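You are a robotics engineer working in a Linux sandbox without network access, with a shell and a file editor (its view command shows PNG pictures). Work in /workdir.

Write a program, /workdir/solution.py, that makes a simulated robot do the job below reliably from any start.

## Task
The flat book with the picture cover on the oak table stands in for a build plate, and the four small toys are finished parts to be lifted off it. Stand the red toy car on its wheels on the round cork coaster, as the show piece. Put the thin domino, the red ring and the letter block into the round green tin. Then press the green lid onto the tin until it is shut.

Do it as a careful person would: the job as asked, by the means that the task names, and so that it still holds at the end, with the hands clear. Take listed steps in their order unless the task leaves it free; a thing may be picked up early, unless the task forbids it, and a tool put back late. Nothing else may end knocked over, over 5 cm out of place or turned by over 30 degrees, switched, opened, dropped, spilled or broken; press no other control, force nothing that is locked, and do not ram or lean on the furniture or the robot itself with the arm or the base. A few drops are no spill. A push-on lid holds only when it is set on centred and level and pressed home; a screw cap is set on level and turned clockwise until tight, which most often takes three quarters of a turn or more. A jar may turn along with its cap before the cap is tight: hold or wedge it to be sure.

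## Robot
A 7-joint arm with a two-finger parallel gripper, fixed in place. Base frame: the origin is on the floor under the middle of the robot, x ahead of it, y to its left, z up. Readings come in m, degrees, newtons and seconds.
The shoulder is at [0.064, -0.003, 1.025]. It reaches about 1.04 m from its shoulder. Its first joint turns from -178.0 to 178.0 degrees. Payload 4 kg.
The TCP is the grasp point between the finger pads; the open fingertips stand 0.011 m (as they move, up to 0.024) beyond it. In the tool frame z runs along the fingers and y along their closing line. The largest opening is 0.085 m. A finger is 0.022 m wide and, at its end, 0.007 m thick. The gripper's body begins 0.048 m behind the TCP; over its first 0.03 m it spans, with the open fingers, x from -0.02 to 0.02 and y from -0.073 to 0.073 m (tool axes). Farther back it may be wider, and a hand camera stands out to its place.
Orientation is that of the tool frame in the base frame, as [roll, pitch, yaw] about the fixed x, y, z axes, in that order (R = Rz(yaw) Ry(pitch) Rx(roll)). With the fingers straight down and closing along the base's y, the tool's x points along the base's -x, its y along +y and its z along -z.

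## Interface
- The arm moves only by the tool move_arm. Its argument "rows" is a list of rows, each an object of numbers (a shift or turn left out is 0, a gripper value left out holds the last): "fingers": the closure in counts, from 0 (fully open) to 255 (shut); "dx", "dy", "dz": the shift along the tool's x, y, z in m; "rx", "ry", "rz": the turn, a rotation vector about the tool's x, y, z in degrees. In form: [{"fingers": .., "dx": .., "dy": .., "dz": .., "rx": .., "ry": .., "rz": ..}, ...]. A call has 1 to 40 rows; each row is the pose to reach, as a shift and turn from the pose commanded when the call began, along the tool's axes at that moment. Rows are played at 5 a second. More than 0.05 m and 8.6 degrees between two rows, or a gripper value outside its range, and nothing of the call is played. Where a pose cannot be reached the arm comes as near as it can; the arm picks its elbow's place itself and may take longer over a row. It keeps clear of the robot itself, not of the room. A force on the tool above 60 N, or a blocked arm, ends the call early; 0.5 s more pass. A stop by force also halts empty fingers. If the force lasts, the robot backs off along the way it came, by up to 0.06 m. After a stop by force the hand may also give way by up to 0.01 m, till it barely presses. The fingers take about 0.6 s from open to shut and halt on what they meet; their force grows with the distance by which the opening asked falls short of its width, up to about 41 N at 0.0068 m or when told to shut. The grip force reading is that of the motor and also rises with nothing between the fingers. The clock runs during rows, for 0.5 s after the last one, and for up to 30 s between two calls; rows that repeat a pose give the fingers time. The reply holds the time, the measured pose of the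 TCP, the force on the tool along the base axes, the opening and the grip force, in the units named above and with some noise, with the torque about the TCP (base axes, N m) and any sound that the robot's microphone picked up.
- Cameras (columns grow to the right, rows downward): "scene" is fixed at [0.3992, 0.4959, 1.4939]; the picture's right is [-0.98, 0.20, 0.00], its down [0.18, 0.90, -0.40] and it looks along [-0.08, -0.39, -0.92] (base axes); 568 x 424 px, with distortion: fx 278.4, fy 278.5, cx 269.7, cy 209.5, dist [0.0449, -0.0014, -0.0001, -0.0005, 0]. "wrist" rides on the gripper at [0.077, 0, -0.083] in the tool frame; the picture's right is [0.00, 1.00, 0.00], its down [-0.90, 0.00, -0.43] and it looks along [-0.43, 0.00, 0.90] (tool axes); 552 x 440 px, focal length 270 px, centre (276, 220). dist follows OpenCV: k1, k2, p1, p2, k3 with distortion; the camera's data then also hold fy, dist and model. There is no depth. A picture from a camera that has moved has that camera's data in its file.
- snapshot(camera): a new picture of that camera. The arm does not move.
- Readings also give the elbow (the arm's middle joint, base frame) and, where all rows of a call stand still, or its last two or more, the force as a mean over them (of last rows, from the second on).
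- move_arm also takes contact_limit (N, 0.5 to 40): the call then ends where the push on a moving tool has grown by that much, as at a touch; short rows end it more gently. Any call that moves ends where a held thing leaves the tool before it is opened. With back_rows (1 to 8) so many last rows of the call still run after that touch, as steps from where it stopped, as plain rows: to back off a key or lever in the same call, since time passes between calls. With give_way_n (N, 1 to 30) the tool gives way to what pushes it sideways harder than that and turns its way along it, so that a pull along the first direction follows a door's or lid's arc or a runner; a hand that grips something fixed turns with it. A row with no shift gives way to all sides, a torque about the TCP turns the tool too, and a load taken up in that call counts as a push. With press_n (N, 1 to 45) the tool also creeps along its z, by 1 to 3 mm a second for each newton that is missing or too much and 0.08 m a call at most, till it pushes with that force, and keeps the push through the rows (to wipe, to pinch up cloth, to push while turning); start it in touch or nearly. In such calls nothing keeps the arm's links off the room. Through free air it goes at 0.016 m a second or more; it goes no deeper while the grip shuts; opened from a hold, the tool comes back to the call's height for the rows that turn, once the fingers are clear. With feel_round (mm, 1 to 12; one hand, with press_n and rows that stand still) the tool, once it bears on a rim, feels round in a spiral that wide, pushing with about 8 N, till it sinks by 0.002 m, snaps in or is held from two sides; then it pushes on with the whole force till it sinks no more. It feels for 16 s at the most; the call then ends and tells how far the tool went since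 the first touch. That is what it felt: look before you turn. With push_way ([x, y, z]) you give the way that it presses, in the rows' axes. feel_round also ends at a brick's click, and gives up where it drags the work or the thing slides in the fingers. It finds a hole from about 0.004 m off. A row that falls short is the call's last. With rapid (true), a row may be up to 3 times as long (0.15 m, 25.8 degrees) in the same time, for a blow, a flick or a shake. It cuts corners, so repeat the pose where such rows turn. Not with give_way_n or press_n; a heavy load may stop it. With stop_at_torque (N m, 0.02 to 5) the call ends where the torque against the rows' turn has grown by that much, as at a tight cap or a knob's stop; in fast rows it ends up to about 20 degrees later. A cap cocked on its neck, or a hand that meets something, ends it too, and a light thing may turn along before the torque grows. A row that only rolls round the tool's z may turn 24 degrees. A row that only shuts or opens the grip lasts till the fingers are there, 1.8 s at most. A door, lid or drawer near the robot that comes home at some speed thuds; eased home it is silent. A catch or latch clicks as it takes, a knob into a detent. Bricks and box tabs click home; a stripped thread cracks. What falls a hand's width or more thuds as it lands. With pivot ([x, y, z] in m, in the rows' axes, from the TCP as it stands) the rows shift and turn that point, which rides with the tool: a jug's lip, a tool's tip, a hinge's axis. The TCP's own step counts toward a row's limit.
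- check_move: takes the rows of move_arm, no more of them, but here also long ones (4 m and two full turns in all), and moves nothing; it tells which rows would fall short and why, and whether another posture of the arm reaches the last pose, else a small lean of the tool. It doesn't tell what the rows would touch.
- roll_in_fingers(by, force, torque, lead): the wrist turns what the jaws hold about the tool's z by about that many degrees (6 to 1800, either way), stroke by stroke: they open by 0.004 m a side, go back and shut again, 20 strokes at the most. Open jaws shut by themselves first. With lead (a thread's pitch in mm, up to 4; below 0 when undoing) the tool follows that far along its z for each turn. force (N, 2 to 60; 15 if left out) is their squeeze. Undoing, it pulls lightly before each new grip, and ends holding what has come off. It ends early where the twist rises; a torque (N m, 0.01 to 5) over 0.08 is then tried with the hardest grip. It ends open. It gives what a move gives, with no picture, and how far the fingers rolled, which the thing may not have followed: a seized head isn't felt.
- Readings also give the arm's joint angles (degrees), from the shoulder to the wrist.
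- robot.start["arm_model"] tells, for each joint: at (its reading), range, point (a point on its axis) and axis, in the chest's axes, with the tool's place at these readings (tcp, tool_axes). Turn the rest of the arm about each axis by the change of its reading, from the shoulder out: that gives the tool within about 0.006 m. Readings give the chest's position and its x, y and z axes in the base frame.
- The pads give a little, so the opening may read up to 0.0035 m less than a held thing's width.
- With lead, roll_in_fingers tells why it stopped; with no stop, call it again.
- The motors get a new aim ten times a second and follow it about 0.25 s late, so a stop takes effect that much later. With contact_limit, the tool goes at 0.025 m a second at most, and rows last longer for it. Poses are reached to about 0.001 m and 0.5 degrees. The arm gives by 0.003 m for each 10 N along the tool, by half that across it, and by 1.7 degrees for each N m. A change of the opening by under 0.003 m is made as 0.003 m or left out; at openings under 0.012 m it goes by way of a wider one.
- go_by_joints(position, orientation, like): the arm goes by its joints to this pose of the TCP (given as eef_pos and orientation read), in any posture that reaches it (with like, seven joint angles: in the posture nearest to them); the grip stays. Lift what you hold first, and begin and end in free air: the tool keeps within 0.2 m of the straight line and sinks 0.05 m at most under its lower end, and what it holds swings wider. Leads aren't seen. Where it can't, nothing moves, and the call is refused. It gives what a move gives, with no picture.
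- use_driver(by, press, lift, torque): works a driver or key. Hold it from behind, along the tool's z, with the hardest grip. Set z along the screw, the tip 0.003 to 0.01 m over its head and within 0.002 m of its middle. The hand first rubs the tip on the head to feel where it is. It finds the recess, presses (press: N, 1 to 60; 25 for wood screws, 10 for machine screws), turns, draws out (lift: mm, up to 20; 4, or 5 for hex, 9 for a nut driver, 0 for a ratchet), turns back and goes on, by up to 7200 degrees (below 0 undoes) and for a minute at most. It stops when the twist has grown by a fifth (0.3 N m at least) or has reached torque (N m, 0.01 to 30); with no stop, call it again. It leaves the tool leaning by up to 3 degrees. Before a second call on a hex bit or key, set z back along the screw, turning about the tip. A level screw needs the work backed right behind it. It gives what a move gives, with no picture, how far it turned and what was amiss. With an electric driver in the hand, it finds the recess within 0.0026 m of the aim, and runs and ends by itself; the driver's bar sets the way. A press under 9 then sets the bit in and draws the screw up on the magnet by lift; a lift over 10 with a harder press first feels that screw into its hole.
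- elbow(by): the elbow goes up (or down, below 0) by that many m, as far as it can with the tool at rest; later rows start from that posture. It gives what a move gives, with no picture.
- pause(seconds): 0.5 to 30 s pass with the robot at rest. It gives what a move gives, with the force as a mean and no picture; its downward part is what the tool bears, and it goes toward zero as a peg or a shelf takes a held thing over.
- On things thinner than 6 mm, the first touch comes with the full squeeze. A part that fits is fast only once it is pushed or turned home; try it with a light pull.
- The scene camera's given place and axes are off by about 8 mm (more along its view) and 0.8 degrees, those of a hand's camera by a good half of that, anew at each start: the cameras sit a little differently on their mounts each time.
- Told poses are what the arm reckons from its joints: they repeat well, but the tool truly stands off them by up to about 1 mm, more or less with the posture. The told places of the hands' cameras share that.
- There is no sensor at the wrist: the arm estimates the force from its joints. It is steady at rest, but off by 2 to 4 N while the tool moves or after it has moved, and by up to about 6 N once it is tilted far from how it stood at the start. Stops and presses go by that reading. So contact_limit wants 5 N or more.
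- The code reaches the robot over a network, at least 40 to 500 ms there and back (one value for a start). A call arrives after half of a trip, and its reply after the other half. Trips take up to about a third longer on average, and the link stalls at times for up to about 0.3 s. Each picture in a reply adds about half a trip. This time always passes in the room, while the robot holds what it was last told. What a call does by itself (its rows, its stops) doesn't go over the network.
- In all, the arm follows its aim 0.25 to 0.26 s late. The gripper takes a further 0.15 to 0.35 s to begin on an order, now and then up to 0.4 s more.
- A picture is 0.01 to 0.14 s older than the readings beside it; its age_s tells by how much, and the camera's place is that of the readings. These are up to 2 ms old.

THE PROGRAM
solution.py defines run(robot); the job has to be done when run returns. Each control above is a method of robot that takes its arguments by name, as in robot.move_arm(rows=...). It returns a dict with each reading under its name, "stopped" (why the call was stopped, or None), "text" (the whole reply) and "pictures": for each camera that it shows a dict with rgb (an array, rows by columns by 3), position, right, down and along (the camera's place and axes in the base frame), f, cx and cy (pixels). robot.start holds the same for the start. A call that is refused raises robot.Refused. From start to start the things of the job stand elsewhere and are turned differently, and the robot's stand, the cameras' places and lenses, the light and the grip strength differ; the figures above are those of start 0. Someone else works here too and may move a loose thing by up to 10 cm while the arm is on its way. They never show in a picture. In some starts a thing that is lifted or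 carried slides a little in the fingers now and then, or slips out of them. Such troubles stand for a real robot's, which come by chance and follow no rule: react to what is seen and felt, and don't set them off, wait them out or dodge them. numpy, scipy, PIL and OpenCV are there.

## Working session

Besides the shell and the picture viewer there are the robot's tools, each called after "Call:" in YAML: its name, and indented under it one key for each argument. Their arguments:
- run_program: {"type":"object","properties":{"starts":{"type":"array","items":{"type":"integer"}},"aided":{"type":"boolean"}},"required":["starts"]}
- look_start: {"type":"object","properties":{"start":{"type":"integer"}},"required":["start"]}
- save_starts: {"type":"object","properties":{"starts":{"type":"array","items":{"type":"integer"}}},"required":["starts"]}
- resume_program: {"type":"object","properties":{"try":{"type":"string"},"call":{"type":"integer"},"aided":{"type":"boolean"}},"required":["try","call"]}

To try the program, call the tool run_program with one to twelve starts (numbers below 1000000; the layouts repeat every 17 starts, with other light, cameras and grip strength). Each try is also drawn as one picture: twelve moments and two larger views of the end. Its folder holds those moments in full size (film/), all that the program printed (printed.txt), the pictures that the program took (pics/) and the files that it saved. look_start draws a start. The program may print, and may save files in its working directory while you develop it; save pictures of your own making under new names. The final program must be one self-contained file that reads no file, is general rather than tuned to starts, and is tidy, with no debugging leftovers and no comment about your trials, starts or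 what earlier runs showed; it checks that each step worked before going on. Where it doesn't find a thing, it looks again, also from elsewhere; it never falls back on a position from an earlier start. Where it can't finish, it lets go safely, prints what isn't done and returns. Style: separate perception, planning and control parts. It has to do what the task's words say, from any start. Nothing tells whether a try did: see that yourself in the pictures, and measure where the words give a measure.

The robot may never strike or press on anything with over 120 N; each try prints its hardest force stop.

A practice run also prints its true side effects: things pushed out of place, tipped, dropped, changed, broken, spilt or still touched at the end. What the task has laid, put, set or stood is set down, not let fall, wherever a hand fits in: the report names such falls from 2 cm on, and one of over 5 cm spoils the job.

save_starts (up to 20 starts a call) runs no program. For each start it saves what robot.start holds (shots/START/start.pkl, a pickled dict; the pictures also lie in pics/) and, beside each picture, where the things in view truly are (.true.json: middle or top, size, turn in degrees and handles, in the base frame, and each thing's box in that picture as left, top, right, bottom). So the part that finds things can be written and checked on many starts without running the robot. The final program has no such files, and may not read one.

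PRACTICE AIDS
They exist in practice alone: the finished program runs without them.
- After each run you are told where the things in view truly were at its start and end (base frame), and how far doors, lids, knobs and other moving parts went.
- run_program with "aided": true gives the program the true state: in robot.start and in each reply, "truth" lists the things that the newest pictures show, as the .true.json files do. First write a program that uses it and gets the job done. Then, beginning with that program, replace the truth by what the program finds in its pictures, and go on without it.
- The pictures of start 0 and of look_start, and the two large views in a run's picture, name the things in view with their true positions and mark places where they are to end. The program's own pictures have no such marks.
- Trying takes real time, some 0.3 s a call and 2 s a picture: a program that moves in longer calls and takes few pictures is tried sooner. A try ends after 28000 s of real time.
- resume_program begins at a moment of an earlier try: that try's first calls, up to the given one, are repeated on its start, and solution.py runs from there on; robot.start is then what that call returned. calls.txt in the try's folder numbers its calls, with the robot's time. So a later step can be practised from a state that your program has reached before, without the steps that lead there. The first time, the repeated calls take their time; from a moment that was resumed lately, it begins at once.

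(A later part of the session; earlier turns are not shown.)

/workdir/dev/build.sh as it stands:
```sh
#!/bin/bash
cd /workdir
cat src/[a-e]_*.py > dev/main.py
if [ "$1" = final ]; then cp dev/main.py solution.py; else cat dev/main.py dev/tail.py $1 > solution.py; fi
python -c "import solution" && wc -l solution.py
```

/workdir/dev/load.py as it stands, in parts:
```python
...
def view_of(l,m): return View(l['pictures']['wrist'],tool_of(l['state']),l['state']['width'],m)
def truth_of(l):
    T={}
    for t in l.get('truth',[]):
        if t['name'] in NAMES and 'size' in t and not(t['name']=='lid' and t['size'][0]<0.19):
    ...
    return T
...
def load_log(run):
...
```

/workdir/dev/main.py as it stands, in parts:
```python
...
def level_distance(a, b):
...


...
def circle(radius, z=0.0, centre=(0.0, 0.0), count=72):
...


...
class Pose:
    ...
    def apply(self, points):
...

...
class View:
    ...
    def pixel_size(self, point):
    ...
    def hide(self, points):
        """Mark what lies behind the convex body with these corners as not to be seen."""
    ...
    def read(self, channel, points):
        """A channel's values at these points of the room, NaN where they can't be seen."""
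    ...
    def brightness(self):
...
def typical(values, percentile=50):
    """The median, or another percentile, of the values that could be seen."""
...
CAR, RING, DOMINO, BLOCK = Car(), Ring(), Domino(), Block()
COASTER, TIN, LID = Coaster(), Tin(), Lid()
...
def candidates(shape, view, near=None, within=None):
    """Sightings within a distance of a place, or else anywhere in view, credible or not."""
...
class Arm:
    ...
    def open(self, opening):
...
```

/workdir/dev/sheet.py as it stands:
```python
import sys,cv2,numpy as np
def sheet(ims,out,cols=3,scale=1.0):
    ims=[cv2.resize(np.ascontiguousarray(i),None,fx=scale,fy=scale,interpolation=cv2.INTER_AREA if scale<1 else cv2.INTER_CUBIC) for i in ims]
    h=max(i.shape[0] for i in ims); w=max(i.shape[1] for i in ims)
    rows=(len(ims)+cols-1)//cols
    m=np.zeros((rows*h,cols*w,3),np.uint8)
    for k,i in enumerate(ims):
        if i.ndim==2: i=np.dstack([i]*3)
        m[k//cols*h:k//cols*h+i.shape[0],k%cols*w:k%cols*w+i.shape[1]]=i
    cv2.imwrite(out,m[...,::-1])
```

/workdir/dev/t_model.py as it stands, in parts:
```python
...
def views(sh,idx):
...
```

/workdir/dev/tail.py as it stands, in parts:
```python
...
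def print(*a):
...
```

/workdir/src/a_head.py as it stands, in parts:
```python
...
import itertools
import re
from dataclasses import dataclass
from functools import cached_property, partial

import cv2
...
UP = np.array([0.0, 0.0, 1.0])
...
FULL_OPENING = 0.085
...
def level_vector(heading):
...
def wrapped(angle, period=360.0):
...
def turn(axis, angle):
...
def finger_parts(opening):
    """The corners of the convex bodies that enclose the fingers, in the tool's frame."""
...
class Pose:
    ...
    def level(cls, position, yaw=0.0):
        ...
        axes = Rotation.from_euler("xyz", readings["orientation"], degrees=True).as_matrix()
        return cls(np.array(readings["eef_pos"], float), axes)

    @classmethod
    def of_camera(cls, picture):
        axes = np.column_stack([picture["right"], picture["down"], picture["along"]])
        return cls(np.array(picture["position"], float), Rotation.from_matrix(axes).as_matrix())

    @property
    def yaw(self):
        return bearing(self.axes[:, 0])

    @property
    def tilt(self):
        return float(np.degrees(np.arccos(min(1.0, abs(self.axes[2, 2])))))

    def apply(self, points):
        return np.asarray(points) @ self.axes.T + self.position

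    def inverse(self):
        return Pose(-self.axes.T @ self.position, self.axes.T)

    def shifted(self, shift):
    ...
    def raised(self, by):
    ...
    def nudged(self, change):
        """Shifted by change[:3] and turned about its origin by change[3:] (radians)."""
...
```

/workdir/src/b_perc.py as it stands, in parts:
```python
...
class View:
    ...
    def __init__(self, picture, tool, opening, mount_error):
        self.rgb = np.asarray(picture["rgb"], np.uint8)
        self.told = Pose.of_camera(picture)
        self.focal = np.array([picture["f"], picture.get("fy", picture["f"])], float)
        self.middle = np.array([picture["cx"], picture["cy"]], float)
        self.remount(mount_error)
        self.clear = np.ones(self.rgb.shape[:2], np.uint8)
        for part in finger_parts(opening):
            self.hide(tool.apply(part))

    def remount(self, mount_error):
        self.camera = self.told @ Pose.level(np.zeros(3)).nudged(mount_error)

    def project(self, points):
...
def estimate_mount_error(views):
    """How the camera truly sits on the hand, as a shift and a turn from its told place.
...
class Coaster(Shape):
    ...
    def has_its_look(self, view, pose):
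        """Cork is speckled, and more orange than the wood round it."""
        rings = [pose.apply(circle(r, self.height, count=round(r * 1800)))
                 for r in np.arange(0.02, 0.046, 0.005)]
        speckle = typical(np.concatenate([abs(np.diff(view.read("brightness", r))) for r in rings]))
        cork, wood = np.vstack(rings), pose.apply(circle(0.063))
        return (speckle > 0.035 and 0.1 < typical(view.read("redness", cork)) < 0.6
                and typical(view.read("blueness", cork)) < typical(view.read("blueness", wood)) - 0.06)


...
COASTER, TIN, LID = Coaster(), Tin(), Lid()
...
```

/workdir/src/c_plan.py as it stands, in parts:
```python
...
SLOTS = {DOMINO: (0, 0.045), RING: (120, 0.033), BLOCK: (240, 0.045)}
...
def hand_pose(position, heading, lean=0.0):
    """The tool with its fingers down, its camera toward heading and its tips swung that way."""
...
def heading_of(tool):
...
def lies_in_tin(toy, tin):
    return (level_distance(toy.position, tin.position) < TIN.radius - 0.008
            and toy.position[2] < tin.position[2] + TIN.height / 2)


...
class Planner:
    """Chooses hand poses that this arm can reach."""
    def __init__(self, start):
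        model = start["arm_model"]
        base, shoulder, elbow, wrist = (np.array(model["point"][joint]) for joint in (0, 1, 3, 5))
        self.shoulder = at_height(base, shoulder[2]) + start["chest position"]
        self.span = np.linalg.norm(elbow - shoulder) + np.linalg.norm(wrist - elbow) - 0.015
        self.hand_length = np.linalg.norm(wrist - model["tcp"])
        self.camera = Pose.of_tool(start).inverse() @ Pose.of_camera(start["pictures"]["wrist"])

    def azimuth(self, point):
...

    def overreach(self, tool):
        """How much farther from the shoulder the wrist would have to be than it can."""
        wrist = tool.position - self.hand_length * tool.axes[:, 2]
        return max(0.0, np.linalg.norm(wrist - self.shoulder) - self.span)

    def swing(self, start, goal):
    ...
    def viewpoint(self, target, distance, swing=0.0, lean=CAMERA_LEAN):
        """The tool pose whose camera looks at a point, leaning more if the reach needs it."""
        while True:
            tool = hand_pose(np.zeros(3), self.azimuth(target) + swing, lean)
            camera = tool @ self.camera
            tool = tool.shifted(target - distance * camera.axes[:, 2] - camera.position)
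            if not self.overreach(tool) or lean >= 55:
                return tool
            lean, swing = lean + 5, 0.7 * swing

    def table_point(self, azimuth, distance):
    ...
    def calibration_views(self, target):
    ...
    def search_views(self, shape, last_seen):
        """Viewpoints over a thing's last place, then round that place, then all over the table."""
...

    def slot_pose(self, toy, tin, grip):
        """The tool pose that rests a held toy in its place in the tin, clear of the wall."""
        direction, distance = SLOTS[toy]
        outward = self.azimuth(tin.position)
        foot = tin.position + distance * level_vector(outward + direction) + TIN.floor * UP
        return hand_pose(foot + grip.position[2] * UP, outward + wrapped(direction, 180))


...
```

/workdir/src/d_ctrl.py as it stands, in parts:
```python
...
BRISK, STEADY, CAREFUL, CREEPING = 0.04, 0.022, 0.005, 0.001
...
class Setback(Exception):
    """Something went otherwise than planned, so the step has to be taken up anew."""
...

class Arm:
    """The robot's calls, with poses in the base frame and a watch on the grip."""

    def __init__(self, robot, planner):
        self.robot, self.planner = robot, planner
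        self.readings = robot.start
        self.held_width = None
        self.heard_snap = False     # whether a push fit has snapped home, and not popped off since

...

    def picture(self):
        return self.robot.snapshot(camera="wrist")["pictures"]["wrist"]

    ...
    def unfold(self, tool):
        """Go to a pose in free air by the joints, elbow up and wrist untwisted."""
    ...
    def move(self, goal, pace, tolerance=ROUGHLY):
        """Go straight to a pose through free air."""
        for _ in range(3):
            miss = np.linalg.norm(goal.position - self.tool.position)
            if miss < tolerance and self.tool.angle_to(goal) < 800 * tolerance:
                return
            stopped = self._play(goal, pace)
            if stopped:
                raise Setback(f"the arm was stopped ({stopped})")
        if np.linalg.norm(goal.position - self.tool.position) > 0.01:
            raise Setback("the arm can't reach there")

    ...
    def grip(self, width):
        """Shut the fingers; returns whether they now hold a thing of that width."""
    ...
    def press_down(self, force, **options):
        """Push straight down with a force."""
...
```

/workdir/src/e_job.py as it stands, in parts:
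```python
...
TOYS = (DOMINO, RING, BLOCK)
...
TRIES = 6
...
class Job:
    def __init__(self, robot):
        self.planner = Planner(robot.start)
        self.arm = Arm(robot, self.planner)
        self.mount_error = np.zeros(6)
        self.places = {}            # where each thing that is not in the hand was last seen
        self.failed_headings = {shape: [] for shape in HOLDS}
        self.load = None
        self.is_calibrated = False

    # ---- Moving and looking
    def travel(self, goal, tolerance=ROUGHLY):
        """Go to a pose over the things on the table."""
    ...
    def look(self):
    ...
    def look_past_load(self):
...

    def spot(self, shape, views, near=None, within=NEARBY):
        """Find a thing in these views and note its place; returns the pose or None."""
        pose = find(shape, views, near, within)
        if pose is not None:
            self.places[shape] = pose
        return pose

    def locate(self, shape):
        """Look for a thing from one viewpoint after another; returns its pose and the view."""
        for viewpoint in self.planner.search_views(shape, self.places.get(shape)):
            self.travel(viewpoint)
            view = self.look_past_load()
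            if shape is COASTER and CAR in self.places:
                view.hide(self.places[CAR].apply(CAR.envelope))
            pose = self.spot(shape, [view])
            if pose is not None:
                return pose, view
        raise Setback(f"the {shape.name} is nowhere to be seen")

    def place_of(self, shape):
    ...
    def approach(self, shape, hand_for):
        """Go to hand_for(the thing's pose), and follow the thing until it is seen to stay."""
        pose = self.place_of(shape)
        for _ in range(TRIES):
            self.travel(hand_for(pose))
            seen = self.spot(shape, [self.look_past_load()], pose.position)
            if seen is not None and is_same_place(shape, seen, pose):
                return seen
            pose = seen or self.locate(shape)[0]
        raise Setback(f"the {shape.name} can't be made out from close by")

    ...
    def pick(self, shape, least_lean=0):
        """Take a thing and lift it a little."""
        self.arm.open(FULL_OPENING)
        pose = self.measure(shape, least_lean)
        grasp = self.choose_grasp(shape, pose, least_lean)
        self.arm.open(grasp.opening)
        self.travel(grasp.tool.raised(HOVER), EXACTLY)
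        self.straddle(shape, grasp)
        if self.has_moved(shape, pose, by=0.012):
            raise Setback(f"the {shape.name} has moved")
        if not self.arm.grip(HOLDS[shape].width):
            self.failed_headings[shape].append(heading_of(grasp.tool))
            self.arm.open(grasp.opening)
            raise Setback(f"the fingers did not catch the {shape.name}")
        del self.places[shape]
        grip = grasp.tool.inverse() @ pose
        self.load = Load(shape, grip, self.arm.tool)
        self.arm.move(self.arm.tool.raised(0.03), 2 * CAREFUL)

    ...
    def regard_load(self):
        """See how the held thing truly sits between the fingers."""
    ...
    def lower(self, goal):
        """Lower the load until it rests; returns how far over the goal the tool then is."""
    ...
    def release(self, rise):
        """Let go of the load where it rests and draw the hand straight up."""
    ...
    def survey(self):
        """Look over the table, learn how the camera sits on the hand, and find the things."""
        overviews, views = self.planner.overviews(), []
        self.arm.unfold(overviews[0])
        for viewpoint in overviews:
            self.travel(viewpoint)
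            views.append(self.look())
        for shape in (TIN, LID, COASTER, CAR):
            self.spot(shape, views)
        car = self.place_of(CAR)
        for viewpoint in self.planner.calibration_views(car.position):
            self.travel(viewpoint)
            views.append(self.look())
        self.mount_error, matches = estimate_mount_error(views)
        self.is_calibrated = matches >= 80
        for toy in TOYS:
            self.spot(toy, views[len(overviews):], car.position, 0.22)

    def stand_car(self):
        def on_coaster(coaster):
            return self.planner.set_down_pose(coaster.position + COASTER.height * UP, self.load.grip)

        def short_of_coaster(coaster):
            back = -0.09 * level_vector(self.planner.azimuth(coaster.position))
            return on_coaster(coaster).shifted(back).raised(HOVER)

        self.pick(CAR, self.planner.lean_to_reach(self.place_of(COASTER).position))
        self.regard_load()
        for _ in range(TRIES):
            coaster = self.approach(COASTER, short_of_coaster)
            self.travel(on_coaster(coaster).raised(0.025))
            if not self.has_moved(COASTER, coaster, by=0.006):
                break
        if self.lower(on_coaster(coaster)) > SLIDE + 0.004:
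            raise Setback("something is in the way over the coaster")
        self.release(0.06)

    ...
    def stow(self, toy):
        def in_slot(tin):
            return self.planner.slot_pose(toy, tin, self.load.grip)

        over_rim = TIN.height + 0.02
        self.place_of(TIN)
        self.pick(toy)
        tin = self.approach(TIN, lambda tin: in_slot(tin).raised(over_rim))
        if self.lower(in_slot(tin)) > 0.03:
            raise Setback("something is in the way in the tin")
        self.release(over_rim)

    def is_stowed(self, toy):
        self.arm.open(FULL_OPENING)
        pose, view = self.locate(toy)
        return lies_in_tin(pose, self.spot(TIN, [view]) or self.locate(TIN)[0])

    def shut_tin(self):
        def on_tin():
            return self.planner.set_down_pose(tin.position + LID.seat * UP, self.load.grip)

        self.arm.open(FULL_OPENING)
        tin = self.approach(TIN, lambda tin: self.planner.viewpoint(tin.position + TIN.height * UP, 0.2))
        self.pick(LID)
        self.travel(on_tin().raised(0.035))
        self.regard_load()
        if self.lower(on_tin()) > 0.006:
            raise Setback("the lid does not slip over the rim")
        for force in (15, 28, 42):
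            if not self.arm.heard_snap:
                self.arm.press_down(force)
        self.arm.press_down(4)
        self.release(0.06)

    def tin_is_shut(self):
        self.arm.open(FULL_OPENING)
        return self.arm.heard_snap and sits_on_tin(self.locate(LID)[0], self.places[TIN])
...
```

View /workdir/dev/v.png

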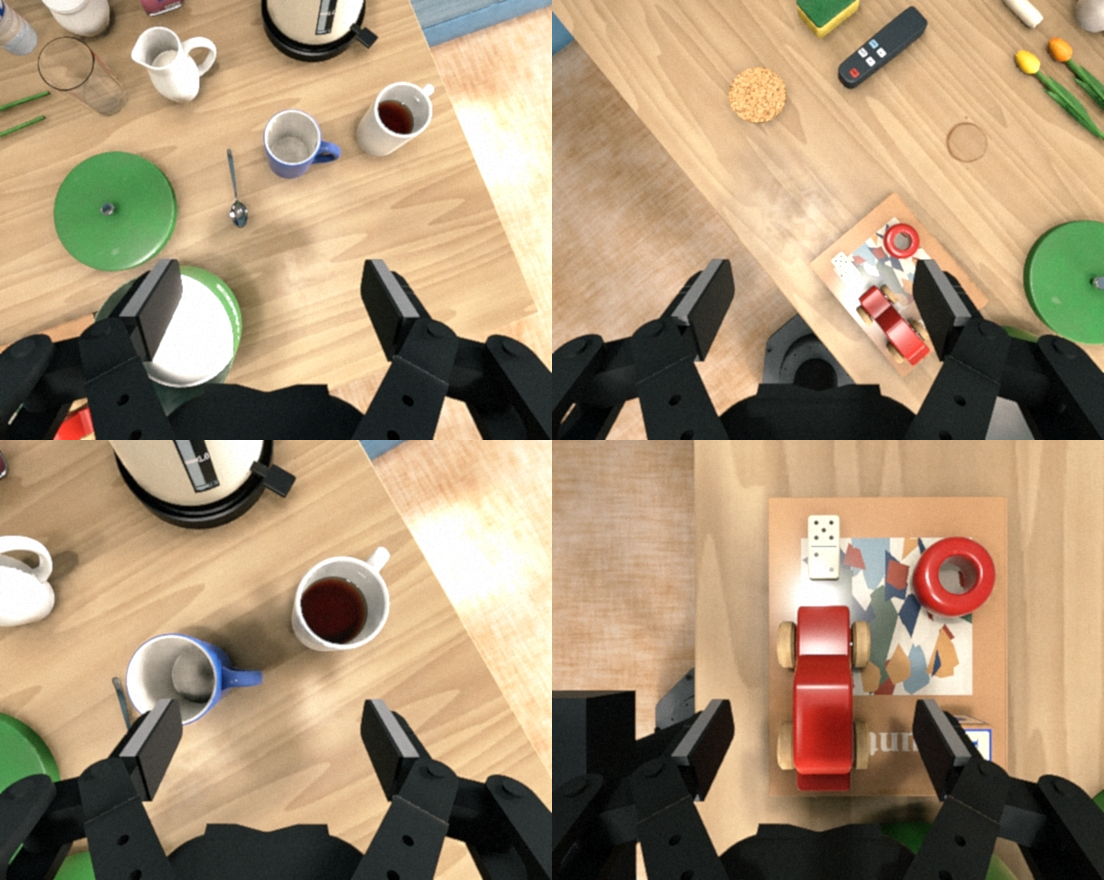

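```bash
cd /workdir; cat dev/feat.py; python -c "
import pickle; print(sorted(pickle.load(open('dev/mounts.pkl','rb'))))"; ls -la runs/*/log.pkl | awk '{print $5,$9}'
```

```text
from load import *
M=pickle.load(open('dev/mounts.pkl','rb')); R=pickle.load(open('dev/res.pkl','rb')); LG={}; out={}
def feats(n,v,p):
    if n=='coaster':
        rings=[p.apply(circle(r,0.006,count=round(r*1800))) for r in np.arange(0.02,0.046,0.005)]
        ins=np.vstack(rings); o=p.apply(np.vstack([circle(r,0,count=60) for r in (0.06,0.066)]))
        sp=typical(np.concatenate([abs(np.diff(v.read('brightness',r))) for r in rings]))
        b=v.read('blueness',ins)
        return [sp,typical(b),typical(b)-typical(v.read('blueness',o)),typical(b)-np.median(v.blueness[v.clear>0]),typical(b,85)-typical(b,15),typical(v.read('redness',ins))]
    if n=='letter block':
        bl,dk=[],[]
        for yaw in (0,90,180,270):
            side=p@Pose.level(np.zeros(3),yaw)
            fr,fi=(side.apply([(x,y,0.034) for y in np.linspace(-0.008,0.008,7)]) for x in (0.0137,0.0102))
            bl.append(typical(v.read('blueness',fr)-v.read('blueness',fi))); dk.append(typical(v.read('red_light',fi)-v.read('red_light',fr)))
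        return [np.nanmedian(bl),np.sort(dk)[1],typical(v.read('redness',p.apply(circle(0.0102,0.034))))]
    if n=='games tin':
        ins=p.apply(np.vstack([circle(r,0.085) for r in (0.06,0.075,0.09)]))
        return [typical(v.read('redness',ins)),typical(v.read('redness',ins),75),typical(v.read('brightness',ins))-np.median(v.brightness[v.clear>0])]
for n,f,i,tag,vis,rec in R:
    if n not in('coaster','letter block','games tin'): continue
    for c in rec:
        if c[0]<0.5 or c[1]<NAMES[n].least_seen: continue
        if f not in LG: LG={f:load_log(f)}
        v=view_of(LG[f][i],M[f]); T=truth_of(LG[f][i])
        if n=='coaster' and CAR in T: v.hide(T[CAR][0].apply(CAR.envelope))
        out.setdefault((n,bool(c[4])),[]).append([c[0],c[1]]+feats(n,v,Pose(*c[6])))
for k,a in sorted(out.items()):
    a=np.array(a); print(k,len(a)); print(np.nanpercentile(a,[0,3,10,50,90,97,100],axis=0).round(3))
a=np.array(out['coaster',False]); print(a[a[:,0]>0.65].round(3))
['runs/004_start0/log.pkl', 'runs/005_start1/log.pkl', 'runs/005_start2/log.pkl', 'runs/005_start3/log.pkl', 'runs/005_start4/log.pkl', 'runs/005_start5/log.pkl', 'runs/005_start6/log.pkl', 'runs/005_start7/log.pkl', 'runs/005_start8/log.pkl']
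32308142 runs/004_start0/log.pkl
32280032 runs/005_start1/log.pkl
32288673 runs/005_start2/log.pkl
32284962 runs/005_start3/log.pkl
32308696 runs/005_start4/log.pkl
32297920 runs/005_start5/log.pkl
32299318 runs/005_start6/log.pkl
32308482 runs/005_start7/log.pkl
32284365 runs/005_start8/log.pkl
17846711 runs/006_start0/log.pkl
16989995 runs/007_start1/log.pkl
15929474 runs/007_start10/log.pkl
14494175 runs/007_start13/log.pkl
12352995 runs/007_start16/log.pkl
11446777 runs/007_start25/log.pkl
12285489 runs/007_start7/log.pkl
```

```bash
cd /workdir; cut -c1-200 runs/007_start1/log.txt | grep -n -A32 "PIC .* shut_tin>pick:lid>has_moved" | head -60; ls runs/007_start1; cat runs/007_start1/printed.txt | head
```

```text
191:PIC 37 shut_tin>pick:lid>has_moved:lid
192-   find lid [0.6697, 0.0605, 0.7602] yaw -0.3 tilt 0.5 err [-0.3, 0.5, 0.2] tyaw 90.0 ttilt 0 (0.0s)
193- 250.1 shut_tin>pick:lid n2  p=[0.6697, 0.0607, 0.8025] h=5.5 t=0.6 F=[0.3, 1.1, 0.8] w=0.0205 ['mean force: [0.04, 0.95, 0.43]']
194- 251.7 shut_tin>pick:lid n5  p=[0.6698, 0.0601, 0.8322] h=5.5 t=0.6 F=[-0.6, 0.0, -2.2] w=0.0211 
195- 253.3 shut_tin>travel n5  p=[0.6696, 0.0599, 0.9055] h=5.5 t=0.6 F=[-0.3, 0.3, -1.4] w=0.0211 
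196- 257.7 shut_tin>travel n19  p=[0.407, -0.222, 0.91] h=-32.5 t=0.4 F=[2.2, 1.6, -2.2] w=0.0208 
197-PIC 38 shut_tin>regard_load
198-   fit1 lid [0.4052, -0.2235, 0.8603] yaw -34.2 tilt 5.1 sup 0.96 seen 0.72 guess [0.4067, -0.2222, 0.8683] yaw -34.4 tilt 0.4 err [-0.8, -0.5, 0.3] tyaw 49.0 ttilt 5
199- 258.9 shut_tin>lower n2  p=[0.4059, -0.2239, 0.9106] h=-32.5 t=5.0 F=[-0.4, -1.5, -2.2] w=0.0208 
200- 260.2 shut_tin>lower n4 contact_limit=8 p=[0.405, -0.2251, 0.8957] h=-32.9 t=4.9 F=[-1.0, -1.2, 0.7] w=0.0 ['stopped in row 4: the held thing left the tool; the commanded pose is now the measured one
201-*** Setback: the thing slipped out of the fingers.
202- 261.2 recover n2  p=[0.4047, -0.2251, 0.9056] h=-32.9 t=4.9 F=[-0.1, -1.2, 0.6] w=0.0 
203- 263.0 tin_is_shut n2  p=[0.4046, -0.2251, 0.9055] h=-33.0 t=4.9 F=[-0.4, -1.0, 0.7] w=0.0851 ['mean force: [-0.22, -1.12, 0.62]']
204- 264.6 shut_tin>approach:tin>travel n5  p=[0.3786, -0.2042, 0.938] h=-32.9 t=24.8 F=[-0.1, -1.1, -0.6] w=0.0851 
205-PIC 39 shut_tin>approach:tin
206-   find tin None TRUE [0.405, -0.222, 0.76] -120.0 0 (0.2s)
207- 265.9 shut_tin>approach:tin>locate:tin>travel n2  p=[0.3788, -0.2043, 0.9481] h=-32.3 t=25.1 F=[-0.3, 0.4, -1.9] w=0.0851 
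208-PIC 40 shut_tin>approach:tin>locate:tin
209-   find tin None TRUE [0.405, -0.222, 0.76] -120.0 0 (0.3s)
210- 268.4 shut_tin>approach:tin>locate:tin>travel n9  p=[0.3427, -0.2266, 0.9872] h=-0.1 t=37.5 F=[-0.5, -0.1, 0.3] w=0.0851 ['out of reach, approached as far as the arm can: row 7 (row 7: joint 1 at its
211- 269.2 shut_tin>approach:tin>locate:tin>travel n3  p=[0.3428, -0.2266, 0.9871] h=-0.1 t=37.4 F=[-0.3, 0.2, 0.3] w=0.0851 ['out of reach, approached as far as the arm can: row 1 (row 1: joint 1 at its 
212- 270.0 shut_tin>approach:tin>locate:tin>travel n3  p=[0.3428, -0.2266, 0.987] h=-0.2 t=37.4 F=[-0.2, -0.1, 0.2] w=0.0851 ['out of reach, approached as far as the arm can: row 1 (row 1: joint 1 at its 
213-*** Setback: the arm can't reach there.
214- 271.1 recover n2  p=[0.343, -0.2266, 0.9969] h=-0.2 t=37.5 F=[-2.6, 0.2, -1.3] w=0.0851 
215- 273.0 shut_tin>approach:tin>travel n7  p=[0.3788, -0.2039, 0.9375] h=-32.4 t=24.9 F=[-1.6, -0.1, 2.7] w=0.0851 
216-PIC 41 shut_tin>approach:tin
217-   find tin None TRUE [0.405, -0.222, 0.76] -120.0 0 (0.2s)
218- 274.4 shut_tin>approach:tin>locate:tin>travel n2  p=[0.3784, -0.2042, 0.9485] h=-32.8 t=25.0 F=[0.2, 0.0, -0.4] w=0.0851 
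219-PIC 42 shut_tin>approach:tin>locate:tin
220-   find tin None TRUE [0.405, -0.222, 0.76] -120.0 0 (0.2s)
221- 276.7 shut_tin>approach:tin>locate:tin>travel n9  p=[0.3422, -0.2264, 0.9851] h=-0.4 t=37.1 F=[-0.6, 0.3, 0.5] w=0.0851 ['out of reach, approached as far as the arm can: row 7 (row 7: joint 1 at its 
222- 277.5 shut_tin>approach:tin>locate:tin>travel n3  p=[0.3423, -0.2262, 0.9862] h=-0.4 t=37.4 F=[-1.1, -0.8, 0.3] w=0.0851 ['out of reach, approached as far as the arm can: row 1 (row 1: joint 1 at its
223- 278.3 shut_tin>approach:tin>locate:tin>travel n3  p=[0.3423, -0.2262, 0.9872] h=0.1 t=37.4 F=[-1.4, -0.5, 0.2] w=0.0851 ['out of reach, approached as far as the arm can: row 1 (row 1: joint 1 at its 
calls.txt
film
film.png
log.pkl
log.txt
pics
printed.txt
solution.py
Setback: the thing slipped out of the fingers.
Setback: the thing slipped out of the fingers.
Setback: the arm can't reach there.
Setback: the arm can't reach there.
Setback: the arm can't reach there.
Setback: the arm can't reach there.
Setback: the arm can't reach there.
Not done: shutting the tin.
```

```bash
cd /workdir; cat > dev/feat2.py <<'E'
from load import *
from multiprocessing import Pool
import main
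M=pickle.load(open('dev/mounts.pkl','rb'))
def work(f):
    L=load_log(f); out=[]; last={}
    for i,l in enumerate(L):
        if 'wrist' not in l['pictures']: continue
        T=truth_of(l); last.update(T)
        v=view_of(l,M[f] if f in M else L[-1]['mount'])
        if CAR in T: v.hide(T[CAR][0].apply(CAR.envelope))
        for s in candidates(COASTER,v):
            if s.support<0.55 or s.seen<0.25: continue
            p=s.pose
            rings=[p.apply(circle(r,0.006,count=round(r*1800))) for r in np.arange(0.02,0.046,0.005)]
            ins=np.vstack(rings); o=p.apply(circle(0.063))
            sp=typical(np.concatenate([abs(np.diff(v.read('brightness',r))) for r in rings]))
            b=v.read('blueness',ins); br=v.read('brightness',ins)
            ok=COASTER in last and level_distance(p.position,last[COASTER][0].position)<0.025
            out.append((f[5:-8]+f':{i}',ok,[s.support,s.seen,v.pixel_size(p.position)*1000,sp,typical(b)-typical(v.read('blueness',o)),typical(b,85)-typical(b,15),typical(v.read('redness',ins)),typical(br)-typical(v.read('brightness',o)),typical(br)-np.median(v.brightness[v.clear>0]),typical(br,85)-typical(br,15)]))
    return out
if __name__=='__main__':
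    R=sum(Pool(2).map(work,sys.argv[1:] or sorted(glob.glob('runs/*/log.pkl'))),[]); pickle.dump(R,open('dev/feat2.pkl','wb'))
    print('sup seen px speckle dblue bluespread red dbright dbright_img brspread')
    for ok in (True,False):
        a=np.array([r[2] for r in R if r[1]==ok]); print(ok,len(a)); print(np.nanpercentile(a,[0,3,10,50,90,97,100],axis=0).round(3))
    for r in R:
        if not r[1] and r[2][0]>0.62 and r[2][4]<-0.03 and r[2][6]>0.08: print(r[0],np.round(r[2],3))
E
time python dev/feat2.py
```

```text
sup seen px speckle dblue bluespread red dbright dbright_img brspread
True 121
[[ 0.571  0.259  0.578  0.034 -0.424  0.088  0.217 -0.448 -0.459  0.101]
 [ 0.782  0.264  0.701  0.049 -0.415  0.098  0.236 -0.396 -0.377  0.135]
 [ 0.836  0.272  0.753  0.058 -0.388  0.106  0.265 -0.309 -0.285  0.157]
 [ 0.935  0.47   1.022  0.083 -0.253  0.137  0.293 -0.045 -0.004  0.231]
 [ 1.     1.     1.695  0.116 -0.189  0.178  0.325  0.031  0.074  0.326]
 [ 1.     1.     1.757  0.133 -0.162  0.196  0.341  0.049  0.089  0.458]
 [ 1.     1.     1.811  0.182 -0.131  0.219  0.35   0.071  0.116  1.226]]
False 133
[[ 0.55   0.262  0.596  0.007 -1.403  0.009 -0.609 -1.885 -2.114  0.049]
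 [ 0.557  0.295  0.648  0.013 -0.767  0.028 -0.328 -1.259 -1.455  0.139]
 [ 0.57   0.351  0.787  0.014 -0.487  0.061 -0.023 -0.883 -1.26   0.271]
 [ 0.69   0.805  1.205  0.028  0.099  0.281  0.094 -0.059 -0.252  0.759]
 [ 0.986  1.     1.784  0.063  0.351  1.089  0.94   0.118  0.024  1.902]
 [ 1.     1.     1.805  0.082  0.421  1.163  1.146  0.734  0.085  1.96 ]
 [ 1.     1.     1.872  0.115  1.448  1.415  1.444  1.904  0.202  2.037]]
004_start0:13 [ 0.633  0.301  0.788  0.065 -0.731  0.974  1.145 -0.635 -0.683  0.625]
004_start0:13 [ 0.69   0.356  0.787  0.084 -0.541  1.262  0.949 -0.655 -0.67   0.845]
005_start1:23 [ 0.679  0.675  0.704  0.066 -0.356  0.791  0.832 -1.245 -1.291  0.866]
005_start2:24 [ 0.629  0.875  0.965  0.058 -0.489  1.112  1.053 -0.099 -1.337  0.792]
005_start3:13 [ 0.821  0.262  0.866  0.051 -0.732  0.725  1.224 -0.64  -0.718  0.629]
005_start3:13 [ 0.653  0.329  0.866  0.084 -0.661  1.162  1.105 -0.627 -0.684  0.84 ]
005_start4:23 [ 0.66   0.654  0.715  0.059 -0.542  0.848  0.778 -1.321 -1.459  0.888]
006_start0:28 [ 0.655  0.561  1.302  0.056 -0.034  0.281  0.194 -0.189 -0.106  0.6  ]
006_start0:48 [ 0.649  0.621  1.024  0.038 -0.126  0.478  0.158  0.298 -0.715  1.86 ]
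007_start1:31 [ 0.649  0.333  0.658  0.051 -0.065  0.627  0.254  0.586 -0.184  1.392]
007_start13:7 [ 0.858  1.     1.205  0.036 -0.163  0.919  0.407 -1.223 -1.247  1.731]
real	0m55.127s
user	1m41.065s
sys	0m4.323s
```

```bash
cd /workdir; python - <<'E'
import re
def sub(f,a,b):
    s=open(f).read(); assert s.count(a)==1,(f,a,s.count(a)); open(f,'w').write(s.replace(a,b))
H,P,C,D,J='src/a_head.py','src/b_perc.py','src/c_plan.py','src/d_ctrl.py','src/e_job.py'
sub(H,"import re\nfrom dataclasses import dataclass\n","import re\nfrom contextlib import suppress\nfrom dataclasses import dataclass, replace\n")
sub(P,'''        self.remount(mount_error)
        self.clear = np.ones(self.rgb.shape[:2], np.uint8)
        for part in finger_parts(opening):
            self.hide(tool.apply(part))

    def remount(self, mount_error):
        self.camera = self.told @ Pose.level(np.zeros(3)).nudged(mount_error)
''','''        self.fingers = [tool.apply(part) for part in finger_parts(opening)]
        self.remount(mount_error)

    def remount(self, mount_error):
        """Take the camera to sit off its told place by this shift and turn."""
        self.camera = self.told @ Pose.level(np.zeros(3)).nudged(mount_error)
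        self.clear = np.ones(self.rgb.shape[:2], np.uint8)
        for part in self.fingers:
            self.hide(part)
''')
sub(P,'''        """Cork is speckled, and more orange than the wood round it."""
        rings = [pose.apply(circle(r, self.height, count=round(r * 1800)))
                 for r in np.arange(0.02, 0.046, 0.005)]
        speckle = typical(np.concatenate([abs(np.diff(view.read("brightness", r))) for r in rings]))
        cork, wood = np.vstack(rings), pose.apply(circle(0.063))
        return (speckle > 0.035 and 0.1 < typical(view.read("redness", cork)) < 0.6
                and typical(view.read("blueness", cork)) < typical(view.read("blueness", wood)) - 0.06)
''','''        """Cork is speckled, but all of one hue, and more orange than the wood round it."""
        rings = [pose.apply(circle(r, self.height, count=round(r * 1800)))
                 for r in np.arange(0.02, 0.046, 0.005)]
        speckle = typical(np.concatenate([abs(np.diff(view.read("brightness", r))) for r in rings]))
        cork = view.read("blueness", np.vstack(rings))
        wood = view.read("blueness", pose.apply(circle(0.063)))
        return (speckle > 0.018 and 0.1 < typical(view.read("redness", np.vstack(rings))) < 0.6
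                and typical(cork, 85) - typical(cork, 15) < 0.35
                and typical(cork) < typical(wood) - 0.07)
''')
# planner
sub(C,'''        self.span = np.linalg.norm(elbow - shoulder) + np.linalg.norm(wrist - elbow) - 0.015
''','''        self.upper_arm, self.forearm = (np.linalg.norm(elbow - end) for end in (shoulder, wrist))
''')
sub(C,'''    def overreach(self, tool):
        """How much farther from the shoulder the wrist would have to be than it can."""
        wrist = tool.position - self.hand_length * tool.axes[:, 2]
        return max(0.0, np.linalg.norm(wrist - self.shoulder) - self.span)
''','''    def wrist(self, tool):
        return tool.position - self.hand_length * tool.axes[:, 2]

    def overreach(self, tool):
        """How much farther from the shoulder the wrist would have to be than it can."""
        span = self.upper_arm + self.forearm - 0.015
        return max(0.0, np.linalg.norm(self.wrist(tool) - self.shoulder) - span)

    def is_cramped(self, tool):
        """Whether the upper arm would stand nearly upright, where the shoulder winds round."""
        wrist = self.wrist(tool)
        elbow = self.shoulder + self.upper_arm * turn("z", self.azimuth(wrist)) @ turn("y", 10) @ UP
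        return np.linalg.norm(wrist - elbow) < self.forearm
''')
sub(C,'''        """The tool pose whose camera looks at a point, leaning more if the reach needs it."""
        while True:
            tool = hand_pose(np.zeros(3), self.azimuth(target) + swing, lean)
            camera = tool @ self.camera
            tool = tool.shifted(target - distance * camera.axes[:, 2] - camera.position)
            if not self.overreach(tool) or lean >= 55:
                return tool
            lean, swing = lean + 5, 0.7 * swing
''','''        """The tool pose whose camera looks at a point, leaning more or less to suit the arm."""
        for _ in range(7):
            tool = hand_pose(np.zeros(3), self.azimuth(target) + swing, lean)
            camera = tool @ self.camera
            tool = tool.shifted(target - distance * camera.axes[:, 2] - camera.position)
            if self.overreach(tool):
                lean, swing = min(lean + 5, 55), 0.7 * swing
            elif self.is_cramped(tool):
                lean = max(lean - 5, 0)
        return tool

    def resting_pose(self, toward):
        """A pose high over the table, well within reach, in the direction of a point."""
        heading = self.azimuth(toward)
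        return hand_pose(self.table_point(heading, 0.48) + 0.34 * UP, heading, 10)
''')
sub(C,'''    def slot_pose(self, toy, tin, grip):
        """The tool pose that rests a held toy in its place in the tin, clear of the wall."""
        direction, distance = SLOTS[toy]
        outward = self.azimuth(tin.position)
        foot = tin.position + distance * level_vector(outward + direction) + TIN.floor * UP
        return hand_pose(foot + grip.position[2] * UP, outward + wrapped(direction, 180))
''','''    def slot_pose(self, toy, tin, grip, contents):
        """The tool pose that rests a held toy in the tin, clear of the wall and of the others.

        contents holds the poses of the toys in it, counted from the middle of its foot.
        """
        usual, distance = SLOTS[toy]
        outward = self.azimuth(tin.position)

        def crowding(direction):
            spot = distance * level_vector(outward + direction)
            return sum(max(0.0, toy.radius + other.radius + 0.008 - level_distance(spot, pose.position))
                       for other, pose in contents.items())

        direction = min((usual + step for step in sorted(range(-150, 181, 30), key=abs)), key=crowding)
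        foot = tin.position + distance * level_vector(outward + direction) + TIN.floor * UP
        return hand_pose(foot + grip.position[2] * UP, outward + wrapped(direction, 180))
''')
sub(C,'''            and toy.position[2] < tin.position[2] + TIN.height / 2)
''','''            and toy.position[2] < tin.position[2] + TIN.height - 0.02)


def covers(lid, tin):
    return level_distance(lid.position, tin.position) < LID.radius + TIN.radius - 0.02
''')
# control
sub(D,'''class Arm:''','''class OutOfReach(Setback):
    """The arm has come as near as it can, which is not near enough."""


class Arm:''')
sub(D,'''raise Setback("the arm can't reach there")''','''raise OutOfReach("the arm can't reach there")''')
sub(D,'''    def picture(self):''','''    @property
    def is_wound_up(self):
        """Whether the shoulder has wound round so far that its joints may run to their ends."""
        _, forward_lean, twist, *_ = self.readings["joint angles"]
        return forward_lean < 0 or abs(twist) > 55

    def picture(self):''')
# job
sub(J,'''        self.load = None
        self.is_calibrated = False
''','''        self.contents = {}          # the poses of the toys in the tin, from the middle of its foot
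        self.load = None
        self.lid_origin = None      # the tool's pose when it took the lid off the table
        self.is_calibrated = False
''')
sub(J,'''    def spot(self, shape''','''    def look_from(self, viewpoint):
        """Take a picture from a viewpoint, or from as near to it as the arm gets."""
        with suppress(OutOfReach):
            self.travel(viewpoint)
        if self.arm.is_wound_up and not self.load:
            rest = self.planner.resting_pose(viewpoint.position)
            with suppress(OutOfReach):
                self.arm.move(self.arm.tool.raised(rest.position[2] - self.arm.tool.position[2]), BRISK)
            self.arm.unfold(rest)
            with suppress(OutOfReach):
                self.travel(viewpoint)
        return self.look_past_load()

    def spot(self, shape''')
sub(J,'''            self.travel(viewpoint)
            view = self.look_past_load()
''','''            view = self.look_from(viewpoint)
''')
sub(J,'''        overviews, views = self.planner.overviews(), []
        self.arm.unfold(overviews[0])
        for viewpoint in overviews:
            self.travel(viewpoint)
            views.append(self.look())
        for shape in (TIN, LID, COASTER, CAR):
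            self.spot(shape, views)
        car = self.place_of(CAR)
        for viewpoint in self.planner.calibration_views(car.position):
            self.travel(viewpoint)
            views.append(self.look())
        self.mount_error, matches = estimate_mount_error(views)
        self.is_calibrated = matches >= 80
        for toy in TOYS:
            self.spot(toy, views[len(overviews):], car.position, 0.22)
''','''        viewpoints = self.planner.overviews()
        self.arm.unfold(viewpoints[0])
        overviews = [self.look_from(viewpoint) for viewpoint in viewpoints]
        car = self.spot(CAR, overviews) or self.locate(CAR)[0]
        close_views = [self.look_from(viewpoint)
                       for viewpoint in self.planner.calibration_views(car.position)]
        self.mount_error, matches = estimate_mount_error(overviews + close_views)
        self.is_calibrated = matches >= 80
        for shape in (TIN, LID, COASTER):
            self.spot(shape, overviews)
        for toy in TOYS:
            self.spot(toy, close_views, car.position, 0.22)
''')
sub(J,'''        self.regard_load()
        for _ in range(TRIES):
            coaster''','''        for _ in range(TRIES):
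            coaster''')
sub(J,"self.planner.slot_pose(toy, tin, self.load.grip)","self.planner.slot_pose(toy, tin, self.load.grip, self.contents)")
sub(J,"if self.lower(in_slot(tin)) > 0.03:","if self.lower(in_slot(tin)) > 0.04:")
sub(J,'''        return lies_in_tin(pose, self.spot(TIN, [view]) or self.locate(TIN)[0])
''','''        tin = self.spot(TIN, [view]) or self.locate(TIN)[0]
        if lies_in_tin(pose, tin):
            self.contents[toy] = pose.shifted(-tin.position)
        return toy in self.contents
''')
sub(J,'''        self.arm.open(FULL_OPENING)
        tin = self.approach(TIN, lambda tin: self.planner.viewpoint(tin.position + TIN.height * UP, 0.2))
        self.pick(LID)
        self.travel(on_tin().raised(0.035))
''','''        def over_tin(tin):
            return self.planner.viewpoint(tin.position + TIN.height * UP, 0.2)

        self.arm.open(FULL_OPENING)
        is_covered = self.lid_origin is not None and covers(self.locate(LID)[0], self.places[TIN])
        tin = self.places[TIN] if is_covered else self.approach(TIN, over_tin)
        self.pick(LID)
        if is_covered:
            self.load = replace(self.load, origin=self.lid_origin)
        self.lid_origin = self.load.origin
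        self.travel(on_tin().raised(0.035))
''')
sub(J,'''        self.arm.press_down(4)
        self.release(0.06)
''','''        self.arm.press_down(4)
        if not self.arm.heard_snap:
            raise Setback("the lid does not snap home")
        self.release(0.06)
''')
E
cat > dev/t2.py <<'E'
from load import *
s=pickle.load(open('shots/0/start.pkl','rb')); P=Planner(s)
for t in P.overviews()+P.calibration_views(np.array([0.38,0.22,0.775]))+P.search_views(TIN,Pose.level([0.40,-0.22,0.76]))+[P.resting_pose(np.array([.5,0,0]))]:
    print(t.position.round(3),round(heading_of(t)),round(t.tilt),P.is_cramped(t),P.overreach(t))
E
python dev/t2.py
```

```text
[ 0.544 -0.177  1.104] -20 24 False 0.0
[0.558 0.133 1.104] 15 24 False 0.0
[0.392 0.395 1.104] 50 24 False 0.0
[0.355 0.24  0.938] -41 25 False 0.0
[0.415 0.239 0.936] 29 0 False 0.0
[0.399 0.149 0.924] 104 40 False 0.0
[ 0.396 -0.218  0.953] -33 10 False 0.0
[ 0.411 -0.219  1.011] 7 10 False 0.0
[ 0.403 -0.231  1.011] -73 10 False 0.0
[ 0.361 -0.196  1.015] -33 0 True 0.0
[ 0.462 -0.15   1.021] -20 10 False 0.0
[ 0.36  -0.306  1.021] -45 10 False 0.0
[ 0.423 -0.21   1.047] -30 5 False 0.0
[ 0.478 -0.037  1.047] -5 5 False 0.0
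[ 0.604 -0.315  1.048] -30 25 False 0.0
[0.455 0.143 1.047] 20 5 False 0.0
[ 0.686 -0.055  1.048] -5 25 False 0.0
[0.357 0.296 1.047] 45 5 False 0.0
[0.651 0.214 1.048] 20 25 False 0.0
[0.204 0.394 1.047] 70 5 False 0.0
[0.505 0.444 1.048] 45 25 False 0.0
[0.276 0.59  1.048] 70 25 False 0.0
[ 0.54 -0.    1.1 ] 0 10 False 0.0
```

```bash
cd /workdir; dev/build.sh
```

```text
1401 solution.py
```

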